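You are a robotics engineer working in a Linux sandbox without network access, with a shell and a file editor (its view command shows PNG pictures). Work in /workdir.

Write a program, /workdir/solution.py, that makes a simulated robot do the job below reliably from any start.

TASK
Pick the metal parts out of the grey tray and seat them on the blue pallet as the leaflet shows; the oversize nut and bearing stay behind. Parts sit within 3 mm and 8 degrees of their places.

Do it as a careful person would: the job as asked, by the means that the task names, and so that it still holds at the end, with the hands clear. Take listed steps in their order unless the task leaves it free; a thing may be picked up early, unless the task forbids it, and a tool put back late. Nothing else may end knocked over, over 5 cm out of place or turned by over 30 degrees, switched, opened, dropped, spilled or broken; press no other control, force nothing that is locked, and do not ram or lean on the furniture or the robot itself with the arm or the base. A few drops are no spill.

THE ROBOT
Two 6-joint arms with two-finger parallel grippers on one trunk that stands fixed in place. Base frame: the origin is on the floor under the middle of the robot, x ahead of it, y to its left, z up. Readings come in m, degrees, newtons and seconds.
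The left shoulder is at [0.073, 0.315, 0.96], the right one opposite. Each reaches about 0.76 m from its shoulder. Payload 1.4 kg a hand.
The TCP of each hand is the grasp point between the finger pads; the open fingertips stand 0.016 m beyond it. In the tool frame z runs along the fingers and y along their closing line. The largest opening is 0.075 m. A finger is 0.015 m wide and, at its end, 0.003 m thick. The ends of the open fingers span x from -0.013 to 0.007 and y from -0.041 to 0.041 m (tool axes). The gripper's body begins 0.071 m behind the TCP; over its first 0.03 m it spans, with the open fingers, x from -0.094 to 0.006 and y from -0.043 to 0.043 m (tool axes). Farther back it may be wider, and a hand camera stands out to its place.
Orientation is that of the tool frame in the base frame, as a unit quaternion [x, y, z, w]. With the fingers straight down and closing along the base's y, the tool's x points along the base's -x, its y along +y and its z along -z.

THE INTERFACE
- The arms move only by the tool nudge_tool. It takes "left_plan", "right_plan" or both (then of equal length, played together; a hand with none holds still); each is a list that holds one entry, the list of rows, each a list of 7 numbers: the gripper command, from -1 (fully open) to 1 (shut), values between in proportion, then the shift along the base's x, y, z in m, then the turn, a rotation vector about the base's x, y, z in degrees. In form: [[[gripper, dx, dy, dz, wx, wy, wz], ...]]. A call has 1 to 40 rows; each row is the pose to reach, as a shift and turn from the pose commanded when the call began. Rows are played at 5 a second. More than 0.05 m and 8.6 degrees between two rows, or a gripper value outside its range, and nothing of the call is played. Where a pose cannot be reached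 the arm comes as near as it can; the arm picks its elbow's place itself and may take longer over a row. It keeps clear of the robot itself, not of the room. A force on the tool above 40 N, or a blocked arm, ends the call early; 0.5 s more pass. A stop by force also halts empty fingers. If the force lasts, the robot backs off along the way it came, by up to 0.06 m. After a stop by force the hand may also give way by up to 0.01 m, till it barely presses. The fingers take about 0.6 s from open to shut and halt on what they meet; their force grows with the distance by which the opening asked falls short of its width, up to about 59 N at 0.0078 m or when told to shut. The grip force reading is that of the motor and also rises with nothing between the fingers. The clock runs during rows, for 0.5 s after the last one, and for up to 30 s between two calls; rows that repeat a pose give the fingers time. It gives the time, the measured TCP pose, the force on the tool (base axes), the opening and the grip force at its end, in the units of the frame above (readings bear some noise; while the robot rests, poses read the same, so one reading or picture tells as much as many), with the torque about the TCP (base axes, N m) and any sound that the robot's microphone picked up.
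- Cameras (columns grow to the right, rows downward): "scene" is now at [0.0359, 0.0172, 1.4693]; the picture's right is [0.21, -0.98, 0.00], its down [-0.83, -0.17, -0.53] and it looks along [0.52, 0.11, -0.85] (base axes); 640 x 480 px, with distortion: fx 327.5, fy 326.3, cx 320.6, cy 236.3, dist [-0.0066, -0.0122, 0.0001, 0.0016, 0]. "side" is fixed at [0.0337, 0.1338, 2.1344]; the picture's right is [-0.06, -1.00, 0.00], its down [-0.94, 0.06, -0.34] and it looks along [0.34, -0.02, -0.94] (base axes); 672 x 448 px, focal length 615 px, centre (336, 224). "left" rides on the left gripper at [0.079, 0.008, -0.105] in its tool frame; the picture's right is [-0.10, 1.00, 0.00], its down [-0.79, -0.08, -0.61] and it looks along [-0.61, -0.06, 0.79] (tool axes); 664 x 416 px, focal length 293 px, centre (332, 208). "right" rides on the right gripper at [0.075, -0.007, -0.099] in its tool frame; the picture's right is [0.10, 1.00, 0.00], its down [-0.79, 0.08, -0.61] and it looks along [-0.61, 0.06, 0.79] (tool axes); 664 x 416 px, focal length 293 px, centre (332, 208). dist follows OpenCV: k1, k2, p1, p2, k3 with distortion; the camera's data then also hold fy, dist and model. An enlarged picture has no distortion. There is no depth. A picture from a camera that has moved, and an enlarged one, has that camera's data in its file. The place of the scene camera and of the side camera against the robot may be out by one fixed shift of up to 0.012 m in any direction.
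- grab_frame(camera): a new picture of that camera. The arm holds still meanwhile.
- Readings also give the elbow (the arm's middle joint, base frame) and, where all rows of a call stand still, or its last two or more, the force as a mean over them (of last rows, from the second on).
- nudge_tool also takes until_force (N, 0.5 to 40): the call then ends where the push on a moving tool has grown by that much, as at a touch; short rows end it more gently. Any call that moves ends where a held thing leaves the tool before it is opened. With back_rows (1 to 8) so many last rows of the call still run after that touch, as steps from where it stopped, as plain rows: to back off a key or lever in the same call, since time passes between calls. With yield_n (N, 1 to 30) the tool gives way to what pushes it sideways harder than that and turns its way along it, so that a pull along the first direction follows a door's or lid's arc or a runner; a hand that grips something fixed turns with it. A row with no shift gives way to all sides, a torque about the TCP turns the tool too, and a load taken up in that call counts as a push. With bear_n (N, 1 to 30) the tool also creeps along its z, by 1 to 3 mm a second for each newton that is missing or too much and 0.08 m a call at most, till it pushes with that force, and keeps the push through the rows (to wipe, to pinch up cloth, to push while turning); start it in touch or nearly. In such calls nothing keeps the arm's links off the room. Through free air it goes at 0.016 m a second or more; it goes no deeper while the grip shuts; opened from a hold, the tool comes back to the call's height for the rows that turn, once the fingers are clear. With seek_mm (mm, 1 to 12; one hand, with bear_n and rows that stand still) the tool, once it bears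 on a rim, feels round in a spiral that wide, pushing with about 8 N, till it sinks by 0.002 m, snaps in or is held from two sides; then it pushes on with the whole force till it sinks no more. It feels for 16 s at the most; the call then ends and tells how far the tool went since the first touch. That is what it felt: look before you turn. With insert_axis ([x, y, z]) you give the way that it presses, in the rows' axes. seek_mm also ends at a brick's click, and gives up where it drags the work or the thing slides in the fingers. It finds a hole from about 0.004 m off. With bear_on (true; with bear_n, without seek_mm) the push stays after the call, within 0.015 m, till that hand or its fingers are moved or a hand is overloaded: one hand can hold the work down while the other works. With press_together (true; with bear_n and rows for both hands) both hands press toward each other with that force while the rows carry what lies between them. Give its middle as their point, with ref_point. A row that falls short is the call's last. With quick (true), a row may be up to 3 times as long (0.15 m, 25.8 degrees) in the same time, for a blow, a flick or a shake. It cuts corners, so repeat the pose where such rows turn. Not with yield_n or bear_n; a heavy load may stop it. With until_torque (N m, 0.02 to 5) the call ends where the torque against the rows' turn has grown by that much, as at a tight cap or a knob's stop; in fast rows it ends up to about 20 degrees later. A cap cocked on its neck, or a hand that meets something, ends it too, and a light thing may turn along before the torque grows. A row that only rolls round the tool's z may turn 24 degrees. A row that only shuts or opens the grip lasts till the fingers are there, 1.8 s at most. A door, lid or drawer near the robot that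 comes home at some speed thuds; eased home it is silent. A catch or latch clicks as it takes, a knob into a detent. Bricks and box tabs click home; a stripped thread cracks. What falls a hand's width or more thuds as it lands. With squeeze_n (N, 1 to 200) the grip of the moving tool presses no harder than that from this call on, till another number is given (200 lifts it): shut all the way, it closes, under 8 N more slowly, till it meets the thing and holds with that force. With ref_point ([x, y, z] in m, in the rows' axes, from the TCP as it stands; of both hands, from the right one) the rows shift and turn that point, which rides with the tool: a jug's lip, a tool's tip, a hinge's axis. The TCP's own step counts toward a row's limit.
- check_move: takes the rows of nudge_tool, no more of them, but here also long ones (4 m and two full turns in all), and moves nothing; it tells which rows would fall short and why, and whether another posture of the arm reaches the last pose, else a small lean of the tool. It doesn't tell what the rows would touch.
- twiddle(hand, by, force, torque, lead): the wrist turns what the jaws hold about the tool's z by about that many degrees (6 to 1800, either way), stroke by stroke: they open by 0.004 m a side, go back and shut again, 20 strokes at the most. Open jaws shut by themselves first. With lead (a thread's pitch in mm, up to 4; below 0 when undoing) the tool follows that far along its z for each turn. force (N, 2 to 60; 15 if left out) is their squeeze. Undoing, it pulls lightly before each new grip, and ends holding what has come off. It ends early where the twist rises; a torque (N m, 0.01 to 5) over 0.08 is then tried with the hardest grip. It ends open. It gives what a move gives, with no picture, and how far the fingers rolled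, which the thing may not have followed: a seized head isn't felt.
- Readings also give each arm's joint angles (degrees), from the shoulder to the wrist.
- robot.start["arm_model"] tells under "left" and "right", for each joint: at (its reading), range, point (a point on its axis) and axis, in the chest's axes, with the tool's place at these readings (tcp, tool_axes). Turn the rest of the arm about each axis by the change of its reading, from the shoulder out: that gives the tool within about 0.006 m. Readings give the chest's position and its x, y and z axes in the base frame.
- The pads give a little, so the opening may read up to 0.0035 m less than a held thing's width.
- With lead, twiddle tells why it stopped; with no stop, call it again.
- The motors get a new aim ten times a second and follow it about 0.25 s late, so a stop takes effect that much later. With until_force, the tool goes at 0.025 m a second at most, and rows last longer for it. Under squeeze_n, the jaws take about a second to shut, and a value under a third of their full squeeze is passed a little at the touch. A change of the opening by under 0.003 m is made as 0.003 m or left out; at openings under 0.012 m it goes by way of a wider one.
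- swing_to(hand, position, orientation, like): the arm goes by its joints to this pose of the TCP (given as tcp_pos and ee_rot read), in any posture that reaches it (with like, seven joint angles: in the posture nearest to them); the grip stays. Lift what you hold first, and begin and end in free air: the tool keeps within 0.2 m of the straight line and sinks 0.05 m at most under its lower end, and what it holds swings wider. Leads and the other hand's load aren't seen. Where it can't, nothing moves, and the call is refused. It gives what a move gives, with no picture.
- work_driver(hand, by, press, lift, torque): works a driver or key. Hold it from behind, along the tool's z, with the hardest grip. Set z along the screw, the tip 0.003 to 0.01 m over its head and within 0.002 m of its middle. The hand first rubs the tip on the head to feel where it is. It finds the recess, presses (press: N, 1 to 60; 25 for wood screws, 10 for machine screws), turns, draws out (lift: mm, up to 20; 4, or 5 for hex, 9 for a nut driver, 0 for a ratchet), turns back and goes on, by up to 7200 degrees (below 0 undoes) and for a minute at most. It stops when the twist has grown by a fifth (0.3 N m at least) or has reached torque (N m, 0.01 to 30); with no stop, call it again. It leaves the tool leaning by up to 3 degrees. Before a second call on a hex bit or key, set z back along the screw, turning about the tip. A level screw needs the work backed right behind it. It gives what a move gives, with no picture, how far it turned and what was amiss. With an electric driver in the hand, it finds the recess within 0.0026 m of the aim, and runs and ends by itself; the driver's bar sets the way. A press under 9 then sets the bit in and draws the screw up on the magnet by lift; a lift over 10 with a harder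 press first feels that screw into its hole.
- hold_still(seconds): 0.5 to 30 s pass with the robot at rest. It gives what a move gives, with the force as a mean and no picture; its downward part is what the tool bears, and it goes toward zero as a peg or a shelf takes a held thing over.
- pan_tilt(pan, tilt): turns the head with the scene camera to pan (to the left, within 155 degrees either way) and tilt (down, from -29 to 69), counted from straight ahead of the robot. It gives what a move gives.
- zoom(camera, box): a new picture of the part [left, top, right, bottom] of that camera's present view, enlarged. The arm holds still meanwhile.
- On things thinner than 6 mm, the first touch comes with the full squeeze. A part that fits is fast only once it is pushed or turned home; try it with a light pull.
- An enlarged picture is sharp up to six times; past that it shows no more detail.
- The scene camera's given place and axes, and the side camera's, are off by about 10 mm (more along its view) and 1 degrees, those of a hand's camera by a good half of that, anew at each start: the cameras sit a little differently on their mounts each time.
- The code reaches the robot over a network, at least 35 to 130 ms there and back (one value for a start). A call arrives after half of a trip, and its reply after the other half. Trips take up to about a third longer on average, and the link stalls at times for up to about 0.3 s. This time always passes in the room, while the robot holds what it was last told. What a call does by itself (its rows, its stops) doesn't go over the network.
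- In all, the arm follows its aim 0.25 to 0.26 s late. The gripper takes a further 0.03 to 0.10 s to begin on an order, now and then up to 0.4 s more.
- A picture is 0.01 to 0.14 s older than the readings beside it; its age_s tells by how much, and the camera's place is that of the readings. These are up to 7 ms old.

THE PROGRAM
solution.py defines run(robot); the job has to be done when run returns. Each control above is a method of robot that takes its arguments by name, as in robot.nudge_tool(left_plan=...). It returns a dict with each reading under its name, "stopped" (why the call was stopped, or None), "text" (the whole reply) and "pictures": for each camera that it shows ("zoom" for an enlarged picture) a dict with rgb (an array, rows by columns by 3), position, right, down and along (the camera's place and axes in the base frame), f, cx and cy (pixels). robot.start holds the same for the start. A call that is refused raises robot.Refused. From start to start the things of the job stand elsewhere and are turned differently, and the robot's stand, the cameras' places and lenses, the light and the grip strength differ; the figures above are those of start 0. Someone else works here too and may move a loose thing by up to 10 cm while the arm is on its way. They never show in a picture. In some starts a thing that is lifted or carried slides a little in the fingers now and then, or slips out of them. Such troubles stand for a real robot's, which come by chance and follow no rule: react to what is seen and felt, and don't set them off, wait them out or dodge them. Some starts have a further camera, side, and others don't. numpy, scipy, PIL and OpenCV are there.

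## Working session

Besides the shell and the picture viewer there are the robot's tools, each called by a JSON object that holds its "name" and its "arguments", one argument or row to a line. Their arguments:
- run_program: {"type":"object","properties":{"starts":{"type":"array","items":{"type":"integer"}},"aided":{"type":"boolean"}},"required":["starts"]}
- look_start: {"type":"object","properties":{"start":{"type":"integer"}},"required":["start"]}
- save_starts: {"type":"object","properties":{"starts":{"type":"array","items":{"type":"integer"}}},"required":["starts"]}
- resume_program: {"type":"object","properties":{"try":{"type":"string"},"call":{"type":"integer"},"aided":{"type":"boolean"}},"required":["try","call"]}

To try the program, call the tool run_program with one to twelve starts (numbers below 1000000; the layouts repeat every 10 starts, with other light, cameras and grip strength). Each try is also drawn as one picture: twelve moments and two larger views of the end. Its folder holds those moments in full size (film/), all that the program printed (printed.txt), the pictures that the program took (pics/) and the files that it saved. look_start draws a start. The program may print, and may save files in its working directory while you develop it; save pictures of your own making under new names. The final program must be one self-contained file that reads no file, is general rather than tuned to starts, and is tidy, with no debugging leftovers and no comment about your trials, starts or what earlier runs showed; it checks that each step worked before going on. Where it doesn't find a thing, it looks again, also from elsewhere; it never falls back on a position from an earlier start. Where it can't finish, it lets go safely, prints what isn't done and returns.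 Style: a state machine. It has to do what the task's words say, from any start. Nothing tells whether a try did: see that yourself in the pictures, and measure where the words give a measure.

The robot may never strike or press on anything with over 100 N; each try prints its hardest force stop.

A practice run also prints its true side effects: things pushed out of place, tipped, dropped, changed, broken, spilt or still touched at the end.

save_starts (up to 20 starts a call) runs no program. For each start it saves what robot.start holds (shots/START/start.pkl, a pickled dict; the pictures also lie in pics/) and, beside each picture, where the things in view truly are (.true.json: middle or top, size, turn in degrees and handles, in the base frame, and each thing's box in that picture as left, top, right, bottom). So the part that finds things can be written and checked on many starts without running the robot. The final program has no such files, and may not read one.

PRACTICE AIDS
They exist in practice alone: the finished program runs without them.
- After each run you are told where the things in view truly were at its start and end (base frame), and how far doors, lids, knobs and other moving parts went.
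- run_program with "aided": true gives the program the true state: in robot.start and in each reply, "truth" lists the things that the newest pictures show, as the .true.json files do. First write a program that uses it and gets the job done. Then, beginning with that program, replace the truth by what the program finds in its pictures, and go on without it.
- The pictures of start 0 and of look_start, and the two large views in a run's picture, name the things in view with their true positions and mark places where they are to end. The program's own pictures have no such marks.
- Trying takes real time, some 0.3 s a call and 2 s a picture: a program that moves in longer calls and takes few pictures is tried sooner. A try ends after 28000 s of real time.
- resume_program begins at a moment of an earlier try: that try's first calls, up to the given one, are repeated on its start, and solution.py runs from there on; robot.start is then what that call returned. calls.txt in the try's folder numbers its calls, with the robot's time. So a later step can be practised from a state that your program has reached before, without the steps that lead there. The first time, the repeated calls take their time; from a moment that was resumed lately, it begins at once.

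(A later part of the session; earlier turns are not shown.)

```bash
cd /workdir/dev; cat plan.py
```

```text
# ---------------------------------------------------------------- room for the hands

SAG = 18 * MM  # how far a moving tool may hang below its way


def hand_points(arm, opening):
    """Points on the fingers, the gripper's body and the camera, in the tool's frame."""
    points = []
    for z in np.array([16, 10, 3, -5, -13, -21, -30, -40, -54]) * MM:
        xs = np.linspace(finger_back(z), 0.007, int((0.007 - finger_back(z)) / 0.011) + 2)
        points.append(grid(xs, np.outer([-1, 1], opening / 2 + np.array([0, finger_thickness(z)])).ravel(), [z]))
    body = grid(np.linspace(-0.094, 0.006, 8), np.linspace(-0.052, 0.052, 8), [-0.065])
    wall = body[(np.abs(body[:, 0] + 0.044) > 0.049) | (np.abs(body[:, 1]) > 0.051)]
    lens = arm.mount[:3, 3]
    points += [body, *(wall - back * Z for back in (0.03, 0.065, 0.11)),
               apply(arm.mount, grid(*[[-0.014, 0, 0.014]] * 2, [0.002, -0.026])),
               np.linspace(lens, [0, lens[1], -0.12], 6)[1:]]
    return np.vstack(points)


class Relief:
    """The heights of all that stands on the table, widened by several margins."""

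    CELL, CORNER, SHAPE = 2 * MM, np.array([0.0, -0.8]), (450, 800)
    MARGINS = np.array([2, 4, 6, 10, 14, 24, 44]) * MM

    def __init__(self, scene, without=()):
        table, pallet, tray, whole = scene.table.height, scene.pallet, scene.tray, scene.head.whole
        self.places = np.dstack(np.indices(self.SHAPE)) * self.CELL + self.CORNER
        pixels = whole.pixels(np.dstack([self.places, np.full(self.SHAPE, table)])).astype(np.float32)
        self.bare, tall, top = (cv2.remap(mask.astype(np.uint8), pixels, None, cv2.INTER_NEAREST)
                                for mask in (scene.bare, scene.tall, whole.silhouette(scene.outline)))
        self.inland = cv2.distanceTransform(top, cv2.DIST_L2, 3) * self.CELL
        self.heights = (table + 0.3 * tall).astype(np.float32)
        self.paint(tray.outline(Tray.OUTER), tray.frame[2, 3])
        self.paint(tray.outline(Tray.FOAM), scene.foam.height, 1)
        self.paint(apply(pallet.frame, pallet.box), scene.deck.height)
        for seat in pallet.seats:
            if seat.pin and seat not in without:
                radius, height = seat.pin
                self.paint(apply(pallet.frame, seat.middle + circle(radius, 12)[0]), scene.deck.height + height)
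        for middle, radius in scene.lumps:
            if all(length(part.middle - middle) > 0.025 for part in scene.parts):
                self.paint(middle + circle(radius, 12)[0], middle[2] + 0.02)
        for part in scene.parts + pallet.seated():
            if part not in without:
                for piece in sorted(apply(part.frame, np.array(part.kind.shape.pieces)), key=lambda p: p[:, 2].max()):
                    self.paint(piece, piece[:, 2].max())
        self.widened = np.dstack([cv2.dilate(self.heights, disc(margin / self.CELL)) for margin in self.MARGINS])

    def paint(self, points, height, bare=0):
        outline = cv2.convexHull(np.round((points[:, :2] - self.CORNER)[:, ::-1] / self.CELL * 8).astype(np.int32))
        cv2.fillConvexPoly(self.heights, outline, float(height), cv2.LINE_8, 3)
        cv2.fillConvexPoly(self.bare, outline, bare, cv2.LINE_8, 3)

    def cells(self, places):
        cells = np.clip((places[..., :2] - self.CORNER) / self.CELL + 0.5, 0, np.array(self.SHAPE) - 1).astype(int)
        return cells[..., 0], cells[..., 1]

    def clearance(self, tools, points, landing=False):
        """The margin that points of the tool keep in each pose; when landing, the fingertips need it only sideways."""
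        places = apply(tools.astype(np.float32), points)
        above = np.clip((0.01 - points[:, 2:]) / 0.03, 0 if landing else 1, 1) * self.MARGINS
        clear = (self.widened[self.cells(places)] + above.astype(np.float32) < places[..., 2:]).all(-2)
        return np.r_[0, self.MARGINS][clear.sum(-1)]


def perch(arm, q, height):
    """Readings that raise the tool from these to a height: nearly straight up if the arm can, else by its shoulder."""
    tool = arm.tool(q)
    inward = unit((shoulder(arm.hand) - tool[:3, 3]) * [1, 1, 0])
    tools = pose(shift=np.outer([0, 0.01, 0.02, 0.035, 0.05], inward)) @ raised(tool, max(0, height - tool[2, 3]))
    leaning_back = q - np.outer(np.arange(60) * DEG, [0, 1, 0, 0, 0, 0])
    lifted = leaning_back[np.argmax(arm.tool(leaning_back)[:, 2, 3] >= height)]
    return next((straight for straight in arm.solve(tools) if not np.isnan(straight[0])), lifted)


def route(arm, relief, goal, points, wanted):
    """The stops of the lowest way to these readings that keeps the tool's points clear, and how much room it lacks."""
    lowest, routes = arm.tool(np.array([arm.q, goal]))[:, 2, 3].min(), []
    for rise in (0, 0.02, 0.04, 0.06, 0.085, 0.11, 0.14, 0.18, 0.24):
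        stops = [arm.q, *(perch(arm, end, lowest + rise) for end in (arm.q, goal)), goal]
        way = np.concatenate([np.linspace(a, b, int(np.abs(b - a).max() / 0.03) + 2) for a, b in zip(stops, stops[1:])])
        tools = arm.tool(way)
        places = apply(tools, points[[0, -1]])
        away = np.minimum(length((places - places[0])[..., :2]).max(1), length((places - places[-1])[..., :2]).max(1))
        need = np.minimum(wanted, 0.5 * away)
        room = relief.clearance(raised(tools, -np.minimum(SAG, 0.3 * away)), points)
        lack = np.maximum(1 - (room + 1e-4) / (need + 1e-4), 0.6 * cramped(arm.hand, way, -0.015) * (away > 0.02)).max()
        stops = [b for a, b in zip(stops, stops[1:]) if np.abs(b - a).max() > 0.3 * DEG]
        routes.append((rise + 100 * lack ** 2, stops, lack))
    return min(routes, key=lambda entry: entry[0])[1:]


def viewpoints(arm, relief, place, count, wall=0 * X, seed=0):
    """Readings from which the hand's camera sees a place: first from high above it, then as unlike as can be.

    wall: the direction from the place to a wall beside it, over which the camera had better not look.
    """
    dice = np.random.default_rng(seed)
    heading = math.atan2(*(place - shoulder(arm.hand))[1::-1])
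    bounds = np.array([(-1.9, 1.9), (-0.3, 0.3), (-0.5, 0.5), (0.2, 0.4), (-0.35, 0.35), (-0.5, -0.1)])
    yaw, pitch, roll, far, across, below = dice.uniform(*bounds.T, (1500, 6)).T
    turn = about(Z, heading) @ about(-Y, pitch + 0.2) @ about(X, roll) @ about(Z, yaw) @ DOWN @ arm.mount[:3, :3]
    sight = (turn @ unit(np.c_[across, below, 1 + 0 * far])[..., None])[..., 0]
    tools = pose(turn, place - far[:, None] * sight) @ inv(arm.mount)
    qs = arm.solve(tools, 0.08)
    fine = ~np.isnan(qs[:, 0]) & (sight[:, 2] < -0.6) & (tools[:, 2, 3] < place[2] + 0.25)
    fine &= (qs[:, 0] > -0.7) & (tools[:, 1, 3] * SIDE[arm.hand] < 0.2)
    fine[fine] = relief.clearance(raised(tools[fine], -0.03), hand_points(arm, FULL_OPENING)) > 0.04
    qs, steepness = qs[fine], -sight[fine, 2] + tools[fine, 2, 3] - (sight[fine] @ wall < 0)
    chosen = [np.argmin(np.abs(qs[:, 5]) + np.abs(qs[:, 4] - math.pi / 2) - 8 * steepness)] if len(qs) else []
    while 0 < len(chosen) < count:
        chosen.append(length((qs[:, None] - qs[chosen]) * [1.5, 1.5, 1.5, 1, 1, 0.5]).min(1).argmax())
    return list(qs[chosen])


# ---------------------------------------------------------------- choosing grips and places

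PAD = np.array([-0.0005, 0.0, 0.011])  # where the pads bear, in the tool's frame
GAP, LIFT = 6 * MM, 0.026  # the room on each side of a part for the open fingers, and the straight rise from a grip
ROUGH_PITCHES = (0, -17, 17, -33, 33, -46, 46)
RELAY, DEAD_END = 3.0, 40.0  # the cost of laying a part down on its way, and of a way that leads nowhere


class Grip:
    """The tool's pose in a part's frame, the width between the pads, and a cost for being less sure than the best.

    A rough grip only serves to lay the part down in a better way.
    """

    def __init__(self, frame, width, cost=0.0, rough=False, gap=GAP):
        self.frame, self.width, self.cost, self.rough = frame, width, cost, rough
        self.opening = min(width + 2 * gap, FULL_OPENING)

    def holds(self, opening):
        return (0.45 * self.width if self.rough else self.width - 4 * MM) < opening < self.width + 2.5 * MM


def grips(kind, gap=GAP):
    """The ways to take a part: the pads on its axis, the tool pitched about their closing line."""
    pitches = [0, 12, 22, 32] + ([40, 45, 50, 55, 65, 78, 90, 102, 115, 128] if kind.name == "screw" else [])
    ends = np.array([[0.007, 0, TIP[2]], [finger_back(TIP[2]), 0, TIP[2]]]) - PAD
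    for rank_, (turn, width, tip_height) in enumerate(kind.holds):
        for pitch in sorted({side * value for value in pitches for side in (-1, 1)}):
            axes = tool_turn(0, pitch * DEG)
            tips, side = ends @ axes.T, np.sign(pitch)
            back = max(0, (side * tips[:, 0]).max() + 2 * MM - width * MM / 2) if abs(pitch) > 35 else 0
            pad = np.array([-side * back, 0, tip_height * MM - tips[:, 2].min()])
            yield Grip(pose(rot(turn * DEG * Z)) @ pose(axes, pad - axes @ PAD), width * MM,
                       3.0 * rank_ + 2.0 * (-48 < pitch < -35) + 6.0 * (gap < GAP), gap=gap)


def rough_grips(part):
    """The ways to take a part just as it lies: over its middle or a little beside it, closing along one of its axes."""
    hull = apply(part.frame, part.kind.shape.hull)
    pad = np.r_[part.middle[:2], max(part.middle[2], hull[:, 2].min() + 9 * MM)]
    for rank_, line in enumerate(part.frame[:3, :3].T):
        if abs(line[2]) < 0.2:
            across = unit(np.cross(Z, line))
            lengthwise = abs(across @ part.frame[:3, 0 if part.kind.name == "key" else 2]) > 0.9
            sides = (0, -1, 1) if lengthwise and np.ptp(hull @ across) > 20 * MM else (0,)
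            for turn, pitch, gap, side in itertools.product((-90, 90), ROUGH_PITCHES, (GAP, GAP / 2), sides):
                axes = tool_turn(math.atan2(line[1], line[0]) + turn * DEG, pitch * DEG)
                yield Grip(inv(part.frame) @ pose(axes, pad + 6 * MM * side * across - axes @ PAD),
                           np.ptp(hull @ axes[:, 1]), bool(rank_) + 8.0 * (gap < GAP) + 2.0 * abs(side), True, gap)


class Move:
    """An arm's pose for taking a part or for putting it down, with the part's pose and the cost of all that follows."""

    def __init__(self, cost=math.inf, arm=None, grip=None, frame=None, seat=None):
        self.cost, self.arm, self.grip, self.frame, self.seat = cost, arm, grip, frame, seat

    @property
    def tool(self):
        return self.frame @ self.grip.frame

    def is_like(self, other):
        return self.arm is other.arm and length(step_between(self.tool, other.tool)[3:]) < 20 * DEG


class Planner:
    """Finds the easiest way to bring one part to its seat: at once, or by way of bare places.

    With dice it varies its choices. With away_from, another part, it only lays the part aside, well away from that one.
    """

    def __init__(self, arms, scene, part, seat, dice=None, away_from=None):
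        self.arms, self.scene, self.part, self.seat = arms, scene, part, seat
        self.dice, self.away_from = dice, away_from
        self.relief = Relief(scene, (part, seat))
        self.grips = list(grips(part.kind))

    def strain(self, arm, tools, opening):
        """The effort of bringing the hand down into each of these poses; it is endless without reach or room."""
        q = np.stack([arm.solve(tools, 0.04), arm.solve(raised(tools, LIFT), 0.015)])
        fine, costs = ~np.isnan(q).any((0, 2)), np.full(len(tools), math.inf)
        q, tools = q[1, fine], tools[fine]
        room = self.relief.clearance(tools, hand_points(arm, opening), landing=True)
        joints = ((q[:, 4] - math.pi / 2) / 1.2) ** 2 + (q[:, 5] / 2.4) ** 4 + 3 * np.maximum(0.8 - q[:, 2], 0)
        costs[fine] = (np.where(room > 0, np.interp(room / MM, [2, 4, 6, 10, 14], [10, 3, 1.2, 0.3, 0]), math.inf)
                       + joints + 6 * (1 + tools[:, 2, 2]))
        return costs

    def efforts(self, arm, grip, frames):
        """For each pose of the part, the least effort of holding it there, and the look-alike pose that it takes."""
        turns = self.part.kind.turns
        rises = (frames[:, 2, :3] @ (turns @ grip.frame)[:, :3, :3]).transpose(1, 0, 2)
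        index = np.nonzero((rises[..., 2] < -0.5) & (np.abs(rises[..., 1]) < 0.13))
        costs = np.full(rises.shape[:2], math.inf)
        costs[index] = self.strain(arm, frames[index[0]] @ (turns @ grip.frame)[index[1]], grip.opening)
        if self.dice:
            costs += self.dice.uniform(0, 1.5) + self.dice.uniform(0, 1.0, costs.shape)
        return costs.min(1), frames @ turns[costs.argmin(1)]

    def seating(self, arm, grip):
        costs, frames = self.efforts(arm, grip, raised(self.scene.pallet.frame @ self.seat.frame, [2 * MM]))
        return Move(costs[0], arm, grip, raised(frames[0], -2 * MM), self.seat)

    def bare_poses(self, tip):
        """Poses of the part at this tip on bare places within reach, and costs for being near the table's edge."""
        kind, relief = self.part.kind, self.relief
        free = cv2.erode(relief.bare, disc(0.02 / relief.CELL)).astype(bool)
        free &= relief.widened[..., 4] < relief.heights + MM
        places = np.dstack([relief.places, relief.heights])[::12, ::12][free[::12, ::12]]
        reaches = np.array([length(places[:, :2] - shoulder(arm.hand)[:2]) for arm in self.arms])
        places = places[(reaches.min(0) < 0.55) & (reaches.max(0) < 0.8)]
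        if self.away_from:
            places = places[length(places - self.away_from.middle) > 0.1]
        yaws = np.arange(0, 360, 20) if tip else np.arange(0, 360 / (kind.sides or 24), 15)
        frames = kind.resting(tip, yaws * DEG, places[:, None]).reshape(-1, 4, 4)
        frames = frames[free[relief.cells(apply(frames, kind.shape.hull[::3]))].all(1)]
        return frames, np.interp(relief.inland[relief.cells(frames[:, :3, 3])], [0.03, 0.09], [3, 0])

    def spots(self):
        """Poses of the part on bare places, and the cost of bringing it from each to its seat."""
        frames, risks = self.bare_poses(self.part.kind.rests[0])
        holds = list(itertools.product(self.arms, self.grips))
        efforts = np.array([self.efforts(arm, grip, frames)[0] + grip.cost for arm, grip in holds])
        held = np.array([self.seating(arm, grip).cost for arm, grip in holds])
        for _ in range(3):
            lying = (efforts + held[:, None]).min(0) + RELAY + risks
            held = np.minimum(held, (efforts + lying).min(1, initial=math.inf))
        return frames, np.minimum(lying, DEAD_END)

    def righting(self, arm, grip):
        """Where to let go of a roughly held part: so that it settles as it usually rests, or else turned round."""
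        for tip in np.array([0, 15, 30, 40, 50, 90, 105, 120, 135, 180]) * DEG:
            frames, risks = self.bare_poses(self.part.kind.rests[0] + tip)
            costs, frames = self.efforts(arm, grip, frames)
            costs = costs + 2 * risks + 2 * RELAY * (frames[:, 2, 3] < self.scene.foam.height - 0.01) + 5 * tip
            costs += (tip > 60 * DEG) * (2 + 2 * frames[:, :3, 2] @ self.part.frame[:3, 2])
            if costs.min(initial=math.inf) < math.inf:
                return Move(costs.min(), arm, grip, frames[costs.argmin()])
        return Move()

    def placing(self, arm, grip, to_seat=True):
        """Where the part goes next when this arm holds it so."""
        if grip.rough:
            return self.righting(arm, grip)
        direct = self.seating(arm, grip) if to_seat and not self.away_from else Move()
        if direct.cost < RELAY + 1 or not len(self.spots[0]):
            return direct
        frames, onward = self.spots
        costs, frames = self.efforts(arm, grip, frames)
        best = (costs + onward).argmin()
        return min(direct, Move(costs[best] + onward[best], arm, grip, frames[best]), key=lambda move: move.cost)

    def taking(self, rough=False, misses=()):
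        """Which arm takes the part, and how; if rough, by the makeshift grips. It shuns ways like those that missed."""
        moves, ways = [], [*rough_grips(self.part), *grips(self.part.kind, GAP / 2)] if rough else self.grips
        for arm, grip in itertools.product(self.arms, ways):
            costs, frames = self.efforts(arm, grip, self.part.frame[None])
            move = Move(costs[0] + grip.cost, arm, grip, frames[0])
            move.cost += 1.5 * sum(move.is_like(miss) for miss in misses)
            moves.append(move)
        best = Move()
        for move in sorted(moves, key=lambda move: move.cost):
            if move.cost < best.cost:
                move.cost += self.placing(move.arm, move.grip).cost
                best = min(best, move, key=lambda move: move.cost)
        return best

    def leeway(self, arm, tool, points):
        """How far to the side of a pose these points of the tool had best pass up or down, to keep off a wall."""
        shifts = np.array([0 * X, *circle(12 * MM, 8)[0]])
        tools = pose(shift=shifts + LIFT * Z) @ tool
        room = self.relief.clearance(tools, points, landing=True) * ~np.isnan(arm.solve(tools, 0.0)[:, 0])
        return shifts[0 if room[0] > 8 * MM else room.argmax()]

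    def best_pull(self):
        """The short way over its ground that brings the part to where it is easiest to grip, or None."""
        part, pulls = self.part, np.vstack([circle(reach, 16)[0] for reach in (0.035, 0.06)])
        costs = np.min([self.efforts(arm, grip, pose(shift=pulls) @ part.frame)[0] + grip.cost
                        for arm in self.arms for grip in [*self.grips, *rough_grips(part)]], 0) + 60 * length(pulls)
        for share in (0.6, 1):
            cells = self.relief.cells(apply(part.frame, part.kind.shape.hull) + share * pulls[:, None])
            clear = (np.abs(self.relief.heights[cells] - part.ground.height) < MM) & (self.relief.inland[cells] > 0.03)
            costs[~clear.all(1)] = math.inf
        return pulls[costs.argmin()] if costs.min() < math.inf else None

    def dragging(self, pull):
        """Which arm lays its shut fingertips on top of the part for this pull, and how."""
        part, offsets = self.part, np.array([0 * X, *circle(7 * MM, 6)[0]])
        top = np.r_[part.middle[:2], apply(part.frame, part.kind.shape.hull)[:, 2].max()]
        axes = np.array([tool_turn(yaw * DEG, pitch * DEG)
                         for yaw in range(0, 360, 15) for pitch in range(-45, 46, 15)])
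        moves = []
        for arm, offset in itertools.product(self.arms, offsets):
            tools = pose(axes, top + offset - axes @ (TIP * Z))
            costs = self.strain(arm, tools, 0) + self.strain(arm, pose(shift=pull) @ tools, 0) + 3.0 * offset.any()
            moves.append(Move(costs.min(), arm, Grip(inv(part.frame) @ tools[costs.argmin()], 0), part.frame))
        return min(moves, key=lambda move: move.cost)
```

```bash
cd /workdir/dev; cat rec.py; cat rp.py; cat build.sh; cat pics.py; cat mont.py; cat odd.sh; cat lg.py; cat calls.py
```

```text
import pickle as _pk, time as _time, traceback as _tb, os as _os
np.set_printoptions(precision=1,suppress=True,linewidth=170)
DEBUG=True
_L=[]
def log(*a): _L.append('%d '%len(REC.log)+' '.join(str(x) for x in a))
def say(m):
    if m.cost==math.inf: return 'NONE'
    T=m.frame@m.grip.frame; q=m.arm.solve(T); G=m.grip.frame
    return '%s%.1f a%d t%d j6=%.0f w%d %s'%(m.arm.hand[0].upper(),m.cost,math.degrees(math.copysign(math.acos(min(1,-G[2,2])),-G[2,0])),math.copysign(math.degrees(math.acos(min(1,-T[2,2]))),-T[2,0]),q[5]/DEG,m.grip.width*1e3,('seat' if m.seat else '@%.2f,%.2f,%.2f'%tuple(m.frame[:3,3]))+(' ROUGH%d'%math.degrees(math.acos(np.clip(m.frame[2,2],-1,1))) if m.grip.rough else ''))
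def note(what,name,view,model,fit,*more):
    if what in('take','held','still','sits','pallet') : REC.views.append(dict(n=len(REC.log),what=what,name=name,cam=view.frame.copy(),prior=model.frame.copy(),fit=fit.frame,share=fit.share,ground=getattr(getattr(model,'ground',None),'name',None)))
    if what in('still','sits','locate','identify'):
        REC.notes.append((len(REC.log),what,name,fit.share,more))
        if what=='identify' or fit.share>{'still':.5,'sits':.47,'locate':.64}[what] and (what!='sits' or (more[0]<1.7 and more[1]<.3 and (more[2]<1.1 or more[3]<2.5))): return
    log(' ',what,name,'%.2f'%fit.share,*[np.round(m,1) if np.ndim(m) else round(float(m),2) for m in more])
    im=view.rgb[:,:,::-1].copy(); E=edges_in_sight(model,view,fit.frame); U=view.pixels(apply(fit.frame,E.points)[E.seen])
    for u in U:
        if abs(u).max()<5000: cv2.circle(im,tuple(int(x) for x in u*8),6,(0,0,255),-1,cv2.LINE_AA,3)
    if what in('still','sits') and len(U): im=cv2.resize(cv2.getRectSubPix(im,(200,150),tuple(map(float,U.mean(0)))),None,fx=2,fy=2)
    cv2.imwrite('n%04d_%s_%s.jpg'%(len(REC.log),what,name.replace(' ','')),im)
class Rec:
    def __init__(s,r):
        if 'left' not in r.start.get('pictures',{}):
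            r.start['pictures']={c:r.grab_frame(camera=c)['pictures'][c] for c in('scene','left','right')}
        s.r=r; s.start=r.start; s.Refused=r.Refused; s.log=[]; s.t0=_time.time(); s.notes=[]; s.views=[]; s.dice=np.random.default_rng(int(r.start["pictures"]["scene"]["rgb"].sum()))
    def __getattr__(s,name):
        def f(**k):
            if DROP and name=='nudge_tool' and JOB.held and JOB.holding() and _L and _state() in('deliver','take','line_up'):
                key=list(k)[0]; rows=[list(x) for x in k[key][0]]
                if len(rows)>=4 and s.dice.uniform()<DROP*len(rows)/16:
                    i=s.dice.integers(1,len(rows)-1); n=len(rows); rows=rows[:i+1]+[list(rows[min(j,n-1)]) for j in range(i+1,max(n,i+7))]
                    for x in rows[i:i+3]: x[0]=float(np.clip(1-2*(JOB.move.grip.width+.006)/.075,-1,1))
                    if len(rows)<=40: k={key:[rows]}; log('DROP',JOB.held.kind.name,'row',i,'of',n,(JOB.move.arm.tool()[:3,3]+rows[i][1:4])*1e3)
            a=getattr(s.r,name)(**k)
            b=dict(a); b['pictures']={c:{x:y for x,y in p.items() if x!='rgb'} for c,p in a.get('pictures',{}).items()}
            s.log.append((name,k,b))
            if a.get('stopped'): log('[stopped]',a['stopped'])
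            if 'out of reach' in a.get('text',''): log('[reach]',[l[55:150] for l in a['text'].split('\n') if 'out of reach' in l])
            if 'sound' in a or 'thud' in a.get('text',''): log('[sound]',a.get('sound'),[l for l in a['text'].split('\n') if 'thud' in l])
            if len(s.log)>LIMIT: raise SystemExit
            return a
        return f
    def save(s):
        _pk.dump(dict(start=s.start,log=s.log,notes=s.notes,views=s.views,arms=[dict(hand=a.hand,sightings=a.sightings,mount=a.mount,errors=a.errors) for a in JOB.arms]),open('rec.pkl','wb')); open('log.txt','w').write('\n'.join(_L)+'\n')
_run=run
LIMIT=1500
DROP=0
FILLED={4:3}
def _state():
    for l in _L[::-1]:
        w=l.split()
        if len(w)==2 and hasattr(Job,w[1]): return w[1]
def run(robot):
    global REC,JOB
    REC=Rec(robot)
    JOB=Job(REC)
    if robot.start['time_s']>5:
        for seat in JOB.scene.pallet.seats[:FILLED[int(robot.start['time_s'])//100]]: seat.filled=True
        seated=Pallet.seated; Pallet.seated=lambda p:[] if p.frame is None else seated(p)
    try: JOB.run()
    except SystemExit: print('LIMIT')
    finally:
        REC.save(); print('real',round(_time.time()-REC.t0),'cpu',round(_time.process_time()))
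# replay(folder, hooks): runs the folder's own program on its recording; hooks(ns,r) may patch it
import sys,os
exec(open('/workdir/dev/base.py').read())
class Stop(BaseException): pass
def replay(folder,hooks,until=10**9):
    folder='/workdir/runs/'+folder; os.makedirs('/tmp/rp',exist_ok=True); os.chdir('/tmp/rp')
    ns={}; exec(open(folder+'/solution.py').read(),ns); r=Replay(folder)
    ns['note']=lambda *a:None; ns['log']=lambda *a:None; hooks(ns,r)
    reply=r.reply
    def rep(i):
        if i>=until: raise Stop
        return reply(i)
    r.reply=rep; job=ns['Job'](r); ns['job']=job
    try: job.run()
    except Stop: pass
    np.set_printoptions(precision=2)
    return ns,job,r
#!/bin/bash
cd /workdir/dev; cat kin.py vis.py shapes.py pallet.py arm.py find.py plan.py ${1:-job.py} rec.py > ../solution.py; python -m py_compile ../solution.py && wc -l ../solution.py
# pics.py run lo hi : picture files of these calls
import sys,glob
def files(run):
    d='/workdir/runs/'+run; calls=[l.split() for l in open(d+'/calls.txt') if l[0].isdigit()]
    F=sorted((f for f in glob.glob(d+'/pics/*.png') if '/000_' not in f),key=lambda f:int(f.split('/')[-1].split('_')[0]))
    C=[int(c[0]) for c in calls if c[3] in('zoom','grab_frame')]; assert len(C)==len(F),(len(C),len(F)); return dict(zip(C,F))
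if __name__=='__main__': print(*[f for c,f in files(sys.argv[1]).items() if int(sys.argv[2])<=c<=int(sys.argv[3])])
import sys,cv2,numpy as np
def mont(files,out,cols=3,scale=1.0,label=True):
    I=[]
    for f in files:
        im=cv2.imread(f) if isinstance(f,str) else f
        im=cv2.resize(im,None,fx=scale,fy=scale,interpolation=cv2.INTER_AREA)
        if label and isinstance(f,str): cv2.putText(im,f.split('/')[-1][:-4],(3,14),0,0.5,(0,0,255),1)
        I.append(im)
    h=max(i.shape[0] for i in I);w=max(i.shape[1] for i in I)
    I=[cv2.copyMakeBorder(i,0,h-i.shape[0],0,w-i.shape[1],0) for i in I]
    while len(I)%cols: I.append(np.zeros_like(I[0]))
    cv2.imwrite(out,np.vstack([np.hstack(I[i:i+cols]) for i in range(0,len(I),cols)]))
if __name__=='__main__':
    mont(sys.argv[4:],sys.argv[1],int(sys.argv[2]),float(sys.argv[3]))
#!/bin/bash
cd /workdir/dev; python judge.py "$1_*" | grep -v 'OK \[\] \[\] All' | cut -c1-170
for r in ../runs/$1_*; do echo "== ${r##*/}: $(grep -E 'stopped|reach|sound|LOST|ROUTE|FAULT|NONE|search|swept|sits|still|let_go|look_round|make_room|locate|on top' $r/log.txt | tr -s ' ' | cut -c1-60 | tr '\n' ';')" | cut -c1-700
python lg.py ${r##*/} | grep -E ' i-?[0-9]+ w-?[0-9]+ i|T\.[0-3]|H\.[0-4]|P\.[0-5]|g0\.0|m\[[^]]*[0-9][0-9]' | sed -E 's/\|SETTLE[^|]*\|//g' | cut -c1-230; done
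# terse log: one line a move; only odd values are shown in full
import sys,re
import numpy as np
def vec(s):
    m=re.search(r'\[([^\]]*)\]',s); return np.array([float(x) for x in m.group(1).split()]) if m else None
def f(v): return '['+' '.join('%.0f'%x for x in v)+']'
for run in sys.argv[1].split(','):
  lo,hi=(int(sys.argv[2]),int(sys.argv[3])) if len(sys.argv)>2 else (0,10**6)
  out=[];print('==',run)
  for l in open('/workdir/runs/%s/log.txt'%run):
    n,_,t=l.strip().partition(' '); t=re.sub(' +',' ',t).strip()
    if not n.isdigit() or not lo<=int(n)<=hi: continue
    w=t.split()
    if re.search(r'[LR][0-9.]+ a-?\d+ t',t) or t.endswith('NONE'):
        out.append(('\n%s '%n if not re.match(r'[LR][0-9.]+ |NONE',t) else '> ')+re.sub(r' w\d+','',t).replace('j6=','j'))
    elif len(w)==1 and w[0] in('survey','choose','take','deliver','back_off','insert','set_down','line_up','prepare','approach'): pass
    elif w[0]=='miss':
        v=vec(t); out.append('m'+f(v) if np.linalg.norm(v)>5 else '.')
    elif w[0]=='take': out.append('T'+w[2][1:]+(f(vec(t)) if np.linalg.norm(vec(t))>5 else ''))
    elif w[0]=='held': out.append('H'+w[2][1:]+(f(vec(t)) if abs(vec(t)).max()>3 else ''))
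    elif w[0] in('pallet','tray'): out.append(w[0][0].upper()+w[1][1:]+(f(vec(t)) if abs(vec(t)).max()>5 else ''))
    elif w[0]=='grip': out.append('g'+w[1]+(f(vec(t)) if abs(vec(t)).max()>3 else ''))
    elif w[0] in('in','wiggled','down'): out.append(w[0][0]+'%.0f'%vec(t)[2])
    else: out.append('|'+t[:70]+'|')
  print(' '.join(out).replace('. .','..').replace('. .','..'))
# calls.py run lo hi : readings of the moving arm per call
import pickle,sys,numpy as np
np.set_printoptions(precision=0,suppress=True,linewidth=200)
R=pickle.load(open('/workdir/runs/%s/rec.pkl'%sys.argv[1],'rb'))['log']
for i in range(int(sys.argv[2]),int(sys.argv[3])):
    n,k,b=R[i]
    h='left' if 'left_plan' in k else 'right' if 'right_plan' in k else k.get('hand')
    if h: print(i+1,n[:5],h[0],len(k.get(h+'_plan',[[]])[0]),np.array(b[h+'_tcp_pos'])*1e3,'q',np.delete(b[h+'_joint angles'],2),'F',np.array(b[h+'_force']),'T',np.array(b[h+'_wrist_torque'])*10,'w%.0f'%(b[h+'_gripper_width']*1e3),b['stopped'] or '')
```

```bash
cd /workdir/runs/046_start144; ls pics | sed -n '1,5p;560,600p' | tr '\n' ' '; awk '$2>880' calls.txt | awk '{printf "%s:%s:%s ", $1,int($2),substr($4,1,1)}' | cut -c1-5000
```

```text
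000_left.json 000_left.png 000_right.json 000_right.png 000_scene.json 702_left.png 703_zoom.json 703_zoom.png 708_left.json 708_left.png 717_scene.json 717_scene.png 718_zoom.json 718_zoom.png 719_zoom.json 719_zoom.png 720_zoom.json 720_zoom.png 722_left.json 722_left.png 723_zoom.json 723_zoom.png 728_left.json 728_left.png 737_scene.json 737_scene.png 738_zoom.json 738_zoom.png 739_zoom.json 739_zoom.png 740_zoom.json 740_zoom.png 742_left.json 742_left.png 743_zoom.json 743_zoom.png 748_left.json 748_left.png 757_scene.json 757_scene.png 758_zoom.json 758_zoom.png 759_zoom.json 759_zoom.png 760_zoom.json 760_zoom.png 507:880:n 508:882:n 509:883:n 510:885:n 511:885:n 512:887:n 513:888:n 514:889:n 515:893:n 516:894:s 517:894:g 518:894:z 519:895:z 520:905:n 521:905:g 522:906:z 523:909:n 524:910:n 525:911:n 526:915:n 527:915:g 528:918:n 529:919:n 530:919:n 531:921:n 532:922:n 533:924:n 534:927:n 535:928:s 536:928:g 537:928:z 538:928:z 539:929:z 540:936:n 541:936:g 542:937:z 543:940:n 544:941:n 545:942:n 546:943:n 547:943:g 548:946:n 549:947:n 550:948:n 551:949:n 552:951:n 553:952:n 554:956:n 555:956:s 556:957:g 557:957:z 558:957:z 559:958:z 560:965:n 561:965:g 562:966:z 563:968:n 564:970:n 565:971:n 566:974:n 567:974:g 568:977:n 569:978:n 570:979:n 571:980:n 572:981:n 573:983:n 574:986:n 575:987:s 576:987:g 577:987:z 578:987:z 579:988:z 580:996:n 581:996:g 582:997:z 583:999:n 584:1001:n 585:1002:n 586:1005:n 587:1005:g 588:1008:n 589:1009:n 590:1010:n 591:1011:n 592:1013:n 593:1014:n 594:1018:n 595:1018:s 596:1018:g 597:1019:z 598:1019:z 599:1020:z 600:1029:n 601:1029:g 602:1030:z 603:1032:n 604:1033:n 605:1035:n 606:1036:n 607:1036:g 608:1039:n 609:1040:n 610:1041:n 611:1042:n 612:1044:n 613:1045:n 614:1050:n 615:1050:s 616:1050:g 617:1050:z 618:1051:z 619:1052:z 620:1059:n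 621:1059:g 622:1060:z 623:1063:n 624:1064:n 625:1065:n 626:1067:n 627:1067:g 628:1070:n 629:1071:n 630:1072:n 631:1073:n 632:1074:n 633:1076:n 634:1079:n 635:1080:s 636:1080:g 637:1080:z 638:1081:z 639:1082:z 640:1093:n 641:1093:g 642:1094:z 643:1097:n 644:1098:n 645:1099:n 646:1102:n 647:1102:g 648:1105:n 649:1107:n 650:1107:n 651:1109:n 652:1110:n 653:1111:n 654:1115:n 655:1116:s 656:1116:g 657:1116:z 658:1116:z 659:1118:z 660:1125:n 661:1125:g 662:1126:z 663:1129:n 664:1130:n 665:1131:n 666:1133:n 667:1133:g 668:1135:n 669:1137:n 670:1137:n 671:1139:n 672:1140:n 673:1141:n 674:1145:n 675:1146:s 676:1146:g 677:1146:z 678:1146:z 679:1147:z 680:1153:n 681:1153:g 682:1154:z 683:1156:n 684:1158:n 685:1159:n 686:1161:n 687:1161:g 688:1164:n 689:1165:n 690:1166:n 691:1167:n 692:1168:n 693:1170:n 694:1173:n 695:1174:s 696:1174:g 697:1174:z 698:1174:z 699:1175:z 700:1182:n 701:1182:g 702:1183:z 703:1185:n 704:1187:n 705:1188:n 706:1190:n 707:1190:g 708:1193:n 709:1194:n 710:1195:n 711:1196:n 712:1197:n 713:1198:n 714:1202:n 715:1203:s 716:1203:g 717:1203:z 718:1203:z 719:1204:z 720:1210:n 721:1210:g 722:1211:z 723:1213:n 724:1214:n 725:1216:n 726:1220:n 727:1220:g 728:1223:n 729:1224:n 730:1225:n 731:1226:n 732:1228:n 733:1229:n 734:1232:n 735:1233:s 736:1233:g 737:1233:z 738:1234:z 739:1234:z 740:1241:n 741:1241:g 742:1242:z 743:1244:n 744:1245:n 745:1247:n 746:1249:n 747:1249:g 748:1252:n 749:1253:n 750:1254:n 751:1255:n 752:1256:n 753:1258:n 754:1262:n 755:1263:s 756:1263:g 757:1263:z 758:1263:z 759:1264:z 760:1270:n 761:1270:g 762:1271:z 763:1274:n 764:1275:n 765:1276:n 766:1280:n 767:1280:g 768:1283:n 769:1284:n 770:1285:n 771:1286:n 772:1287:n 773:1289:n 774:1294:n 775:1294:s 776:1294:g 777:1294:z 778:1295:z 779:1296:z 780:1303:n 781:1303:g 782:1304:z 783:1306:n 784:1308:n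 785:1309:n 786:1312:n 787:1312:g 788:1315:n 789:1316:n 790:1317:n 791:1318:n 792:1319:n 793:1321:n 794:1324:n 795:1325:s 796:1325:g 797:1325:z 798:1326:z 799:1327:z 800:1333:n 801:1333:g 802:1334:z 803:1336:n 804:1337:n 805:1338:n 806:1340:n 807:1345:n 808:1347:n 809:1347:g 810:1350:n 811:1351:n 812:1352:n 813:1353:n 814:1355:n 815:1357:n 816:1364:n 817:1367:n 818:1368:s 819:1368:g 820:1368:z 821:1368:z 822:1369:z 823:1377:n 824:1377:g 825:1378:z 826:1380:n 827:1381:n 828:1383:n 829:1384:n 830:1387:n 831:1387:z 832:1387:g 833:1390:n 834:1390:z 835:1390:g 836:1392:n 837:1394:n 838:1395:n 839:1396:n 840:1397:n 841:1398:n 842:1400:n 843:1401:n 844:1406:n 845:1407:s 846:1407:g 847:1407:z 848:1407:z 849:1417:n 850:1418:n 851:1418:g 852:1419:z 853:1421:n 854:1422:n 855:1424:n 856:1425:n 857:1428:n 858:1429:n 859:1429:z 860:1429:g 861:1432:n 862:1432:z 863:1432:g 864:1434:n 865:1436:n 866:1437:n 867:1439:n 868:1440:n 869:1442:n 870:1442:n 871:1444:n 872:1445:n 873:1446:n 874:1451:n 875:1451:s 876:1452:g 877:1452:z 878:1452:z 879:1460:n 880:1460:g 881:1461:z 882:1463:n 883:1465:n 884:1466:n 885:1468:n 886:1469:n 887:1470:n 888:1472:n 889:1473:n 890:1473:g 891:1475:n 892:1476:n 893:1477:n 894:1478:n 895:1479:n 896:1481:n 897:1485:n 898:1486:s 899:1486:g 900:1486:z 901:1487:z 902:1494:n 903:1494:g 904:1495:z 905:1498:n 906:1499:n 907:1500:n 908:1502:n 909:1505:n 910:1507:n 911:1507:g 912:1510:n 913:1511:n 914:1512:n 915:1513:n 916:1514:n 917:1516:n 918:1523:n 919:1524:s 920:1524:g 921:1524:z 922:1525:z 923:1526:z 924:1531:n 925:1531:g 926:1532:z 927:1534:n 928:1536:n 929:1537:n 930:1539:n 931:1540:n 932:1541:n 933:1544:n 934:1544:z 935:1544:g 936:1546:n 937:1547:z 938:1547:g 939:1549:n 940:1551:n 941:1552:n 942:1553:n 943:1554:n 944:1555:n 945:1557:n 946:1558:n 947:1562:n 948:1562:s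 949:1563:g 950:1563:z 951:1563:z 952:1564:g 953:1564:z 954:1564:z 955:1572:n 956:1572:g 957:1573:z 958:1575:n 959:1576:n 960:1577:n 961:1579:n 962:1579:g 963:1581:n 964:1582:n 965:1583:n 966:1584:n 967:1585:n 968:15
```

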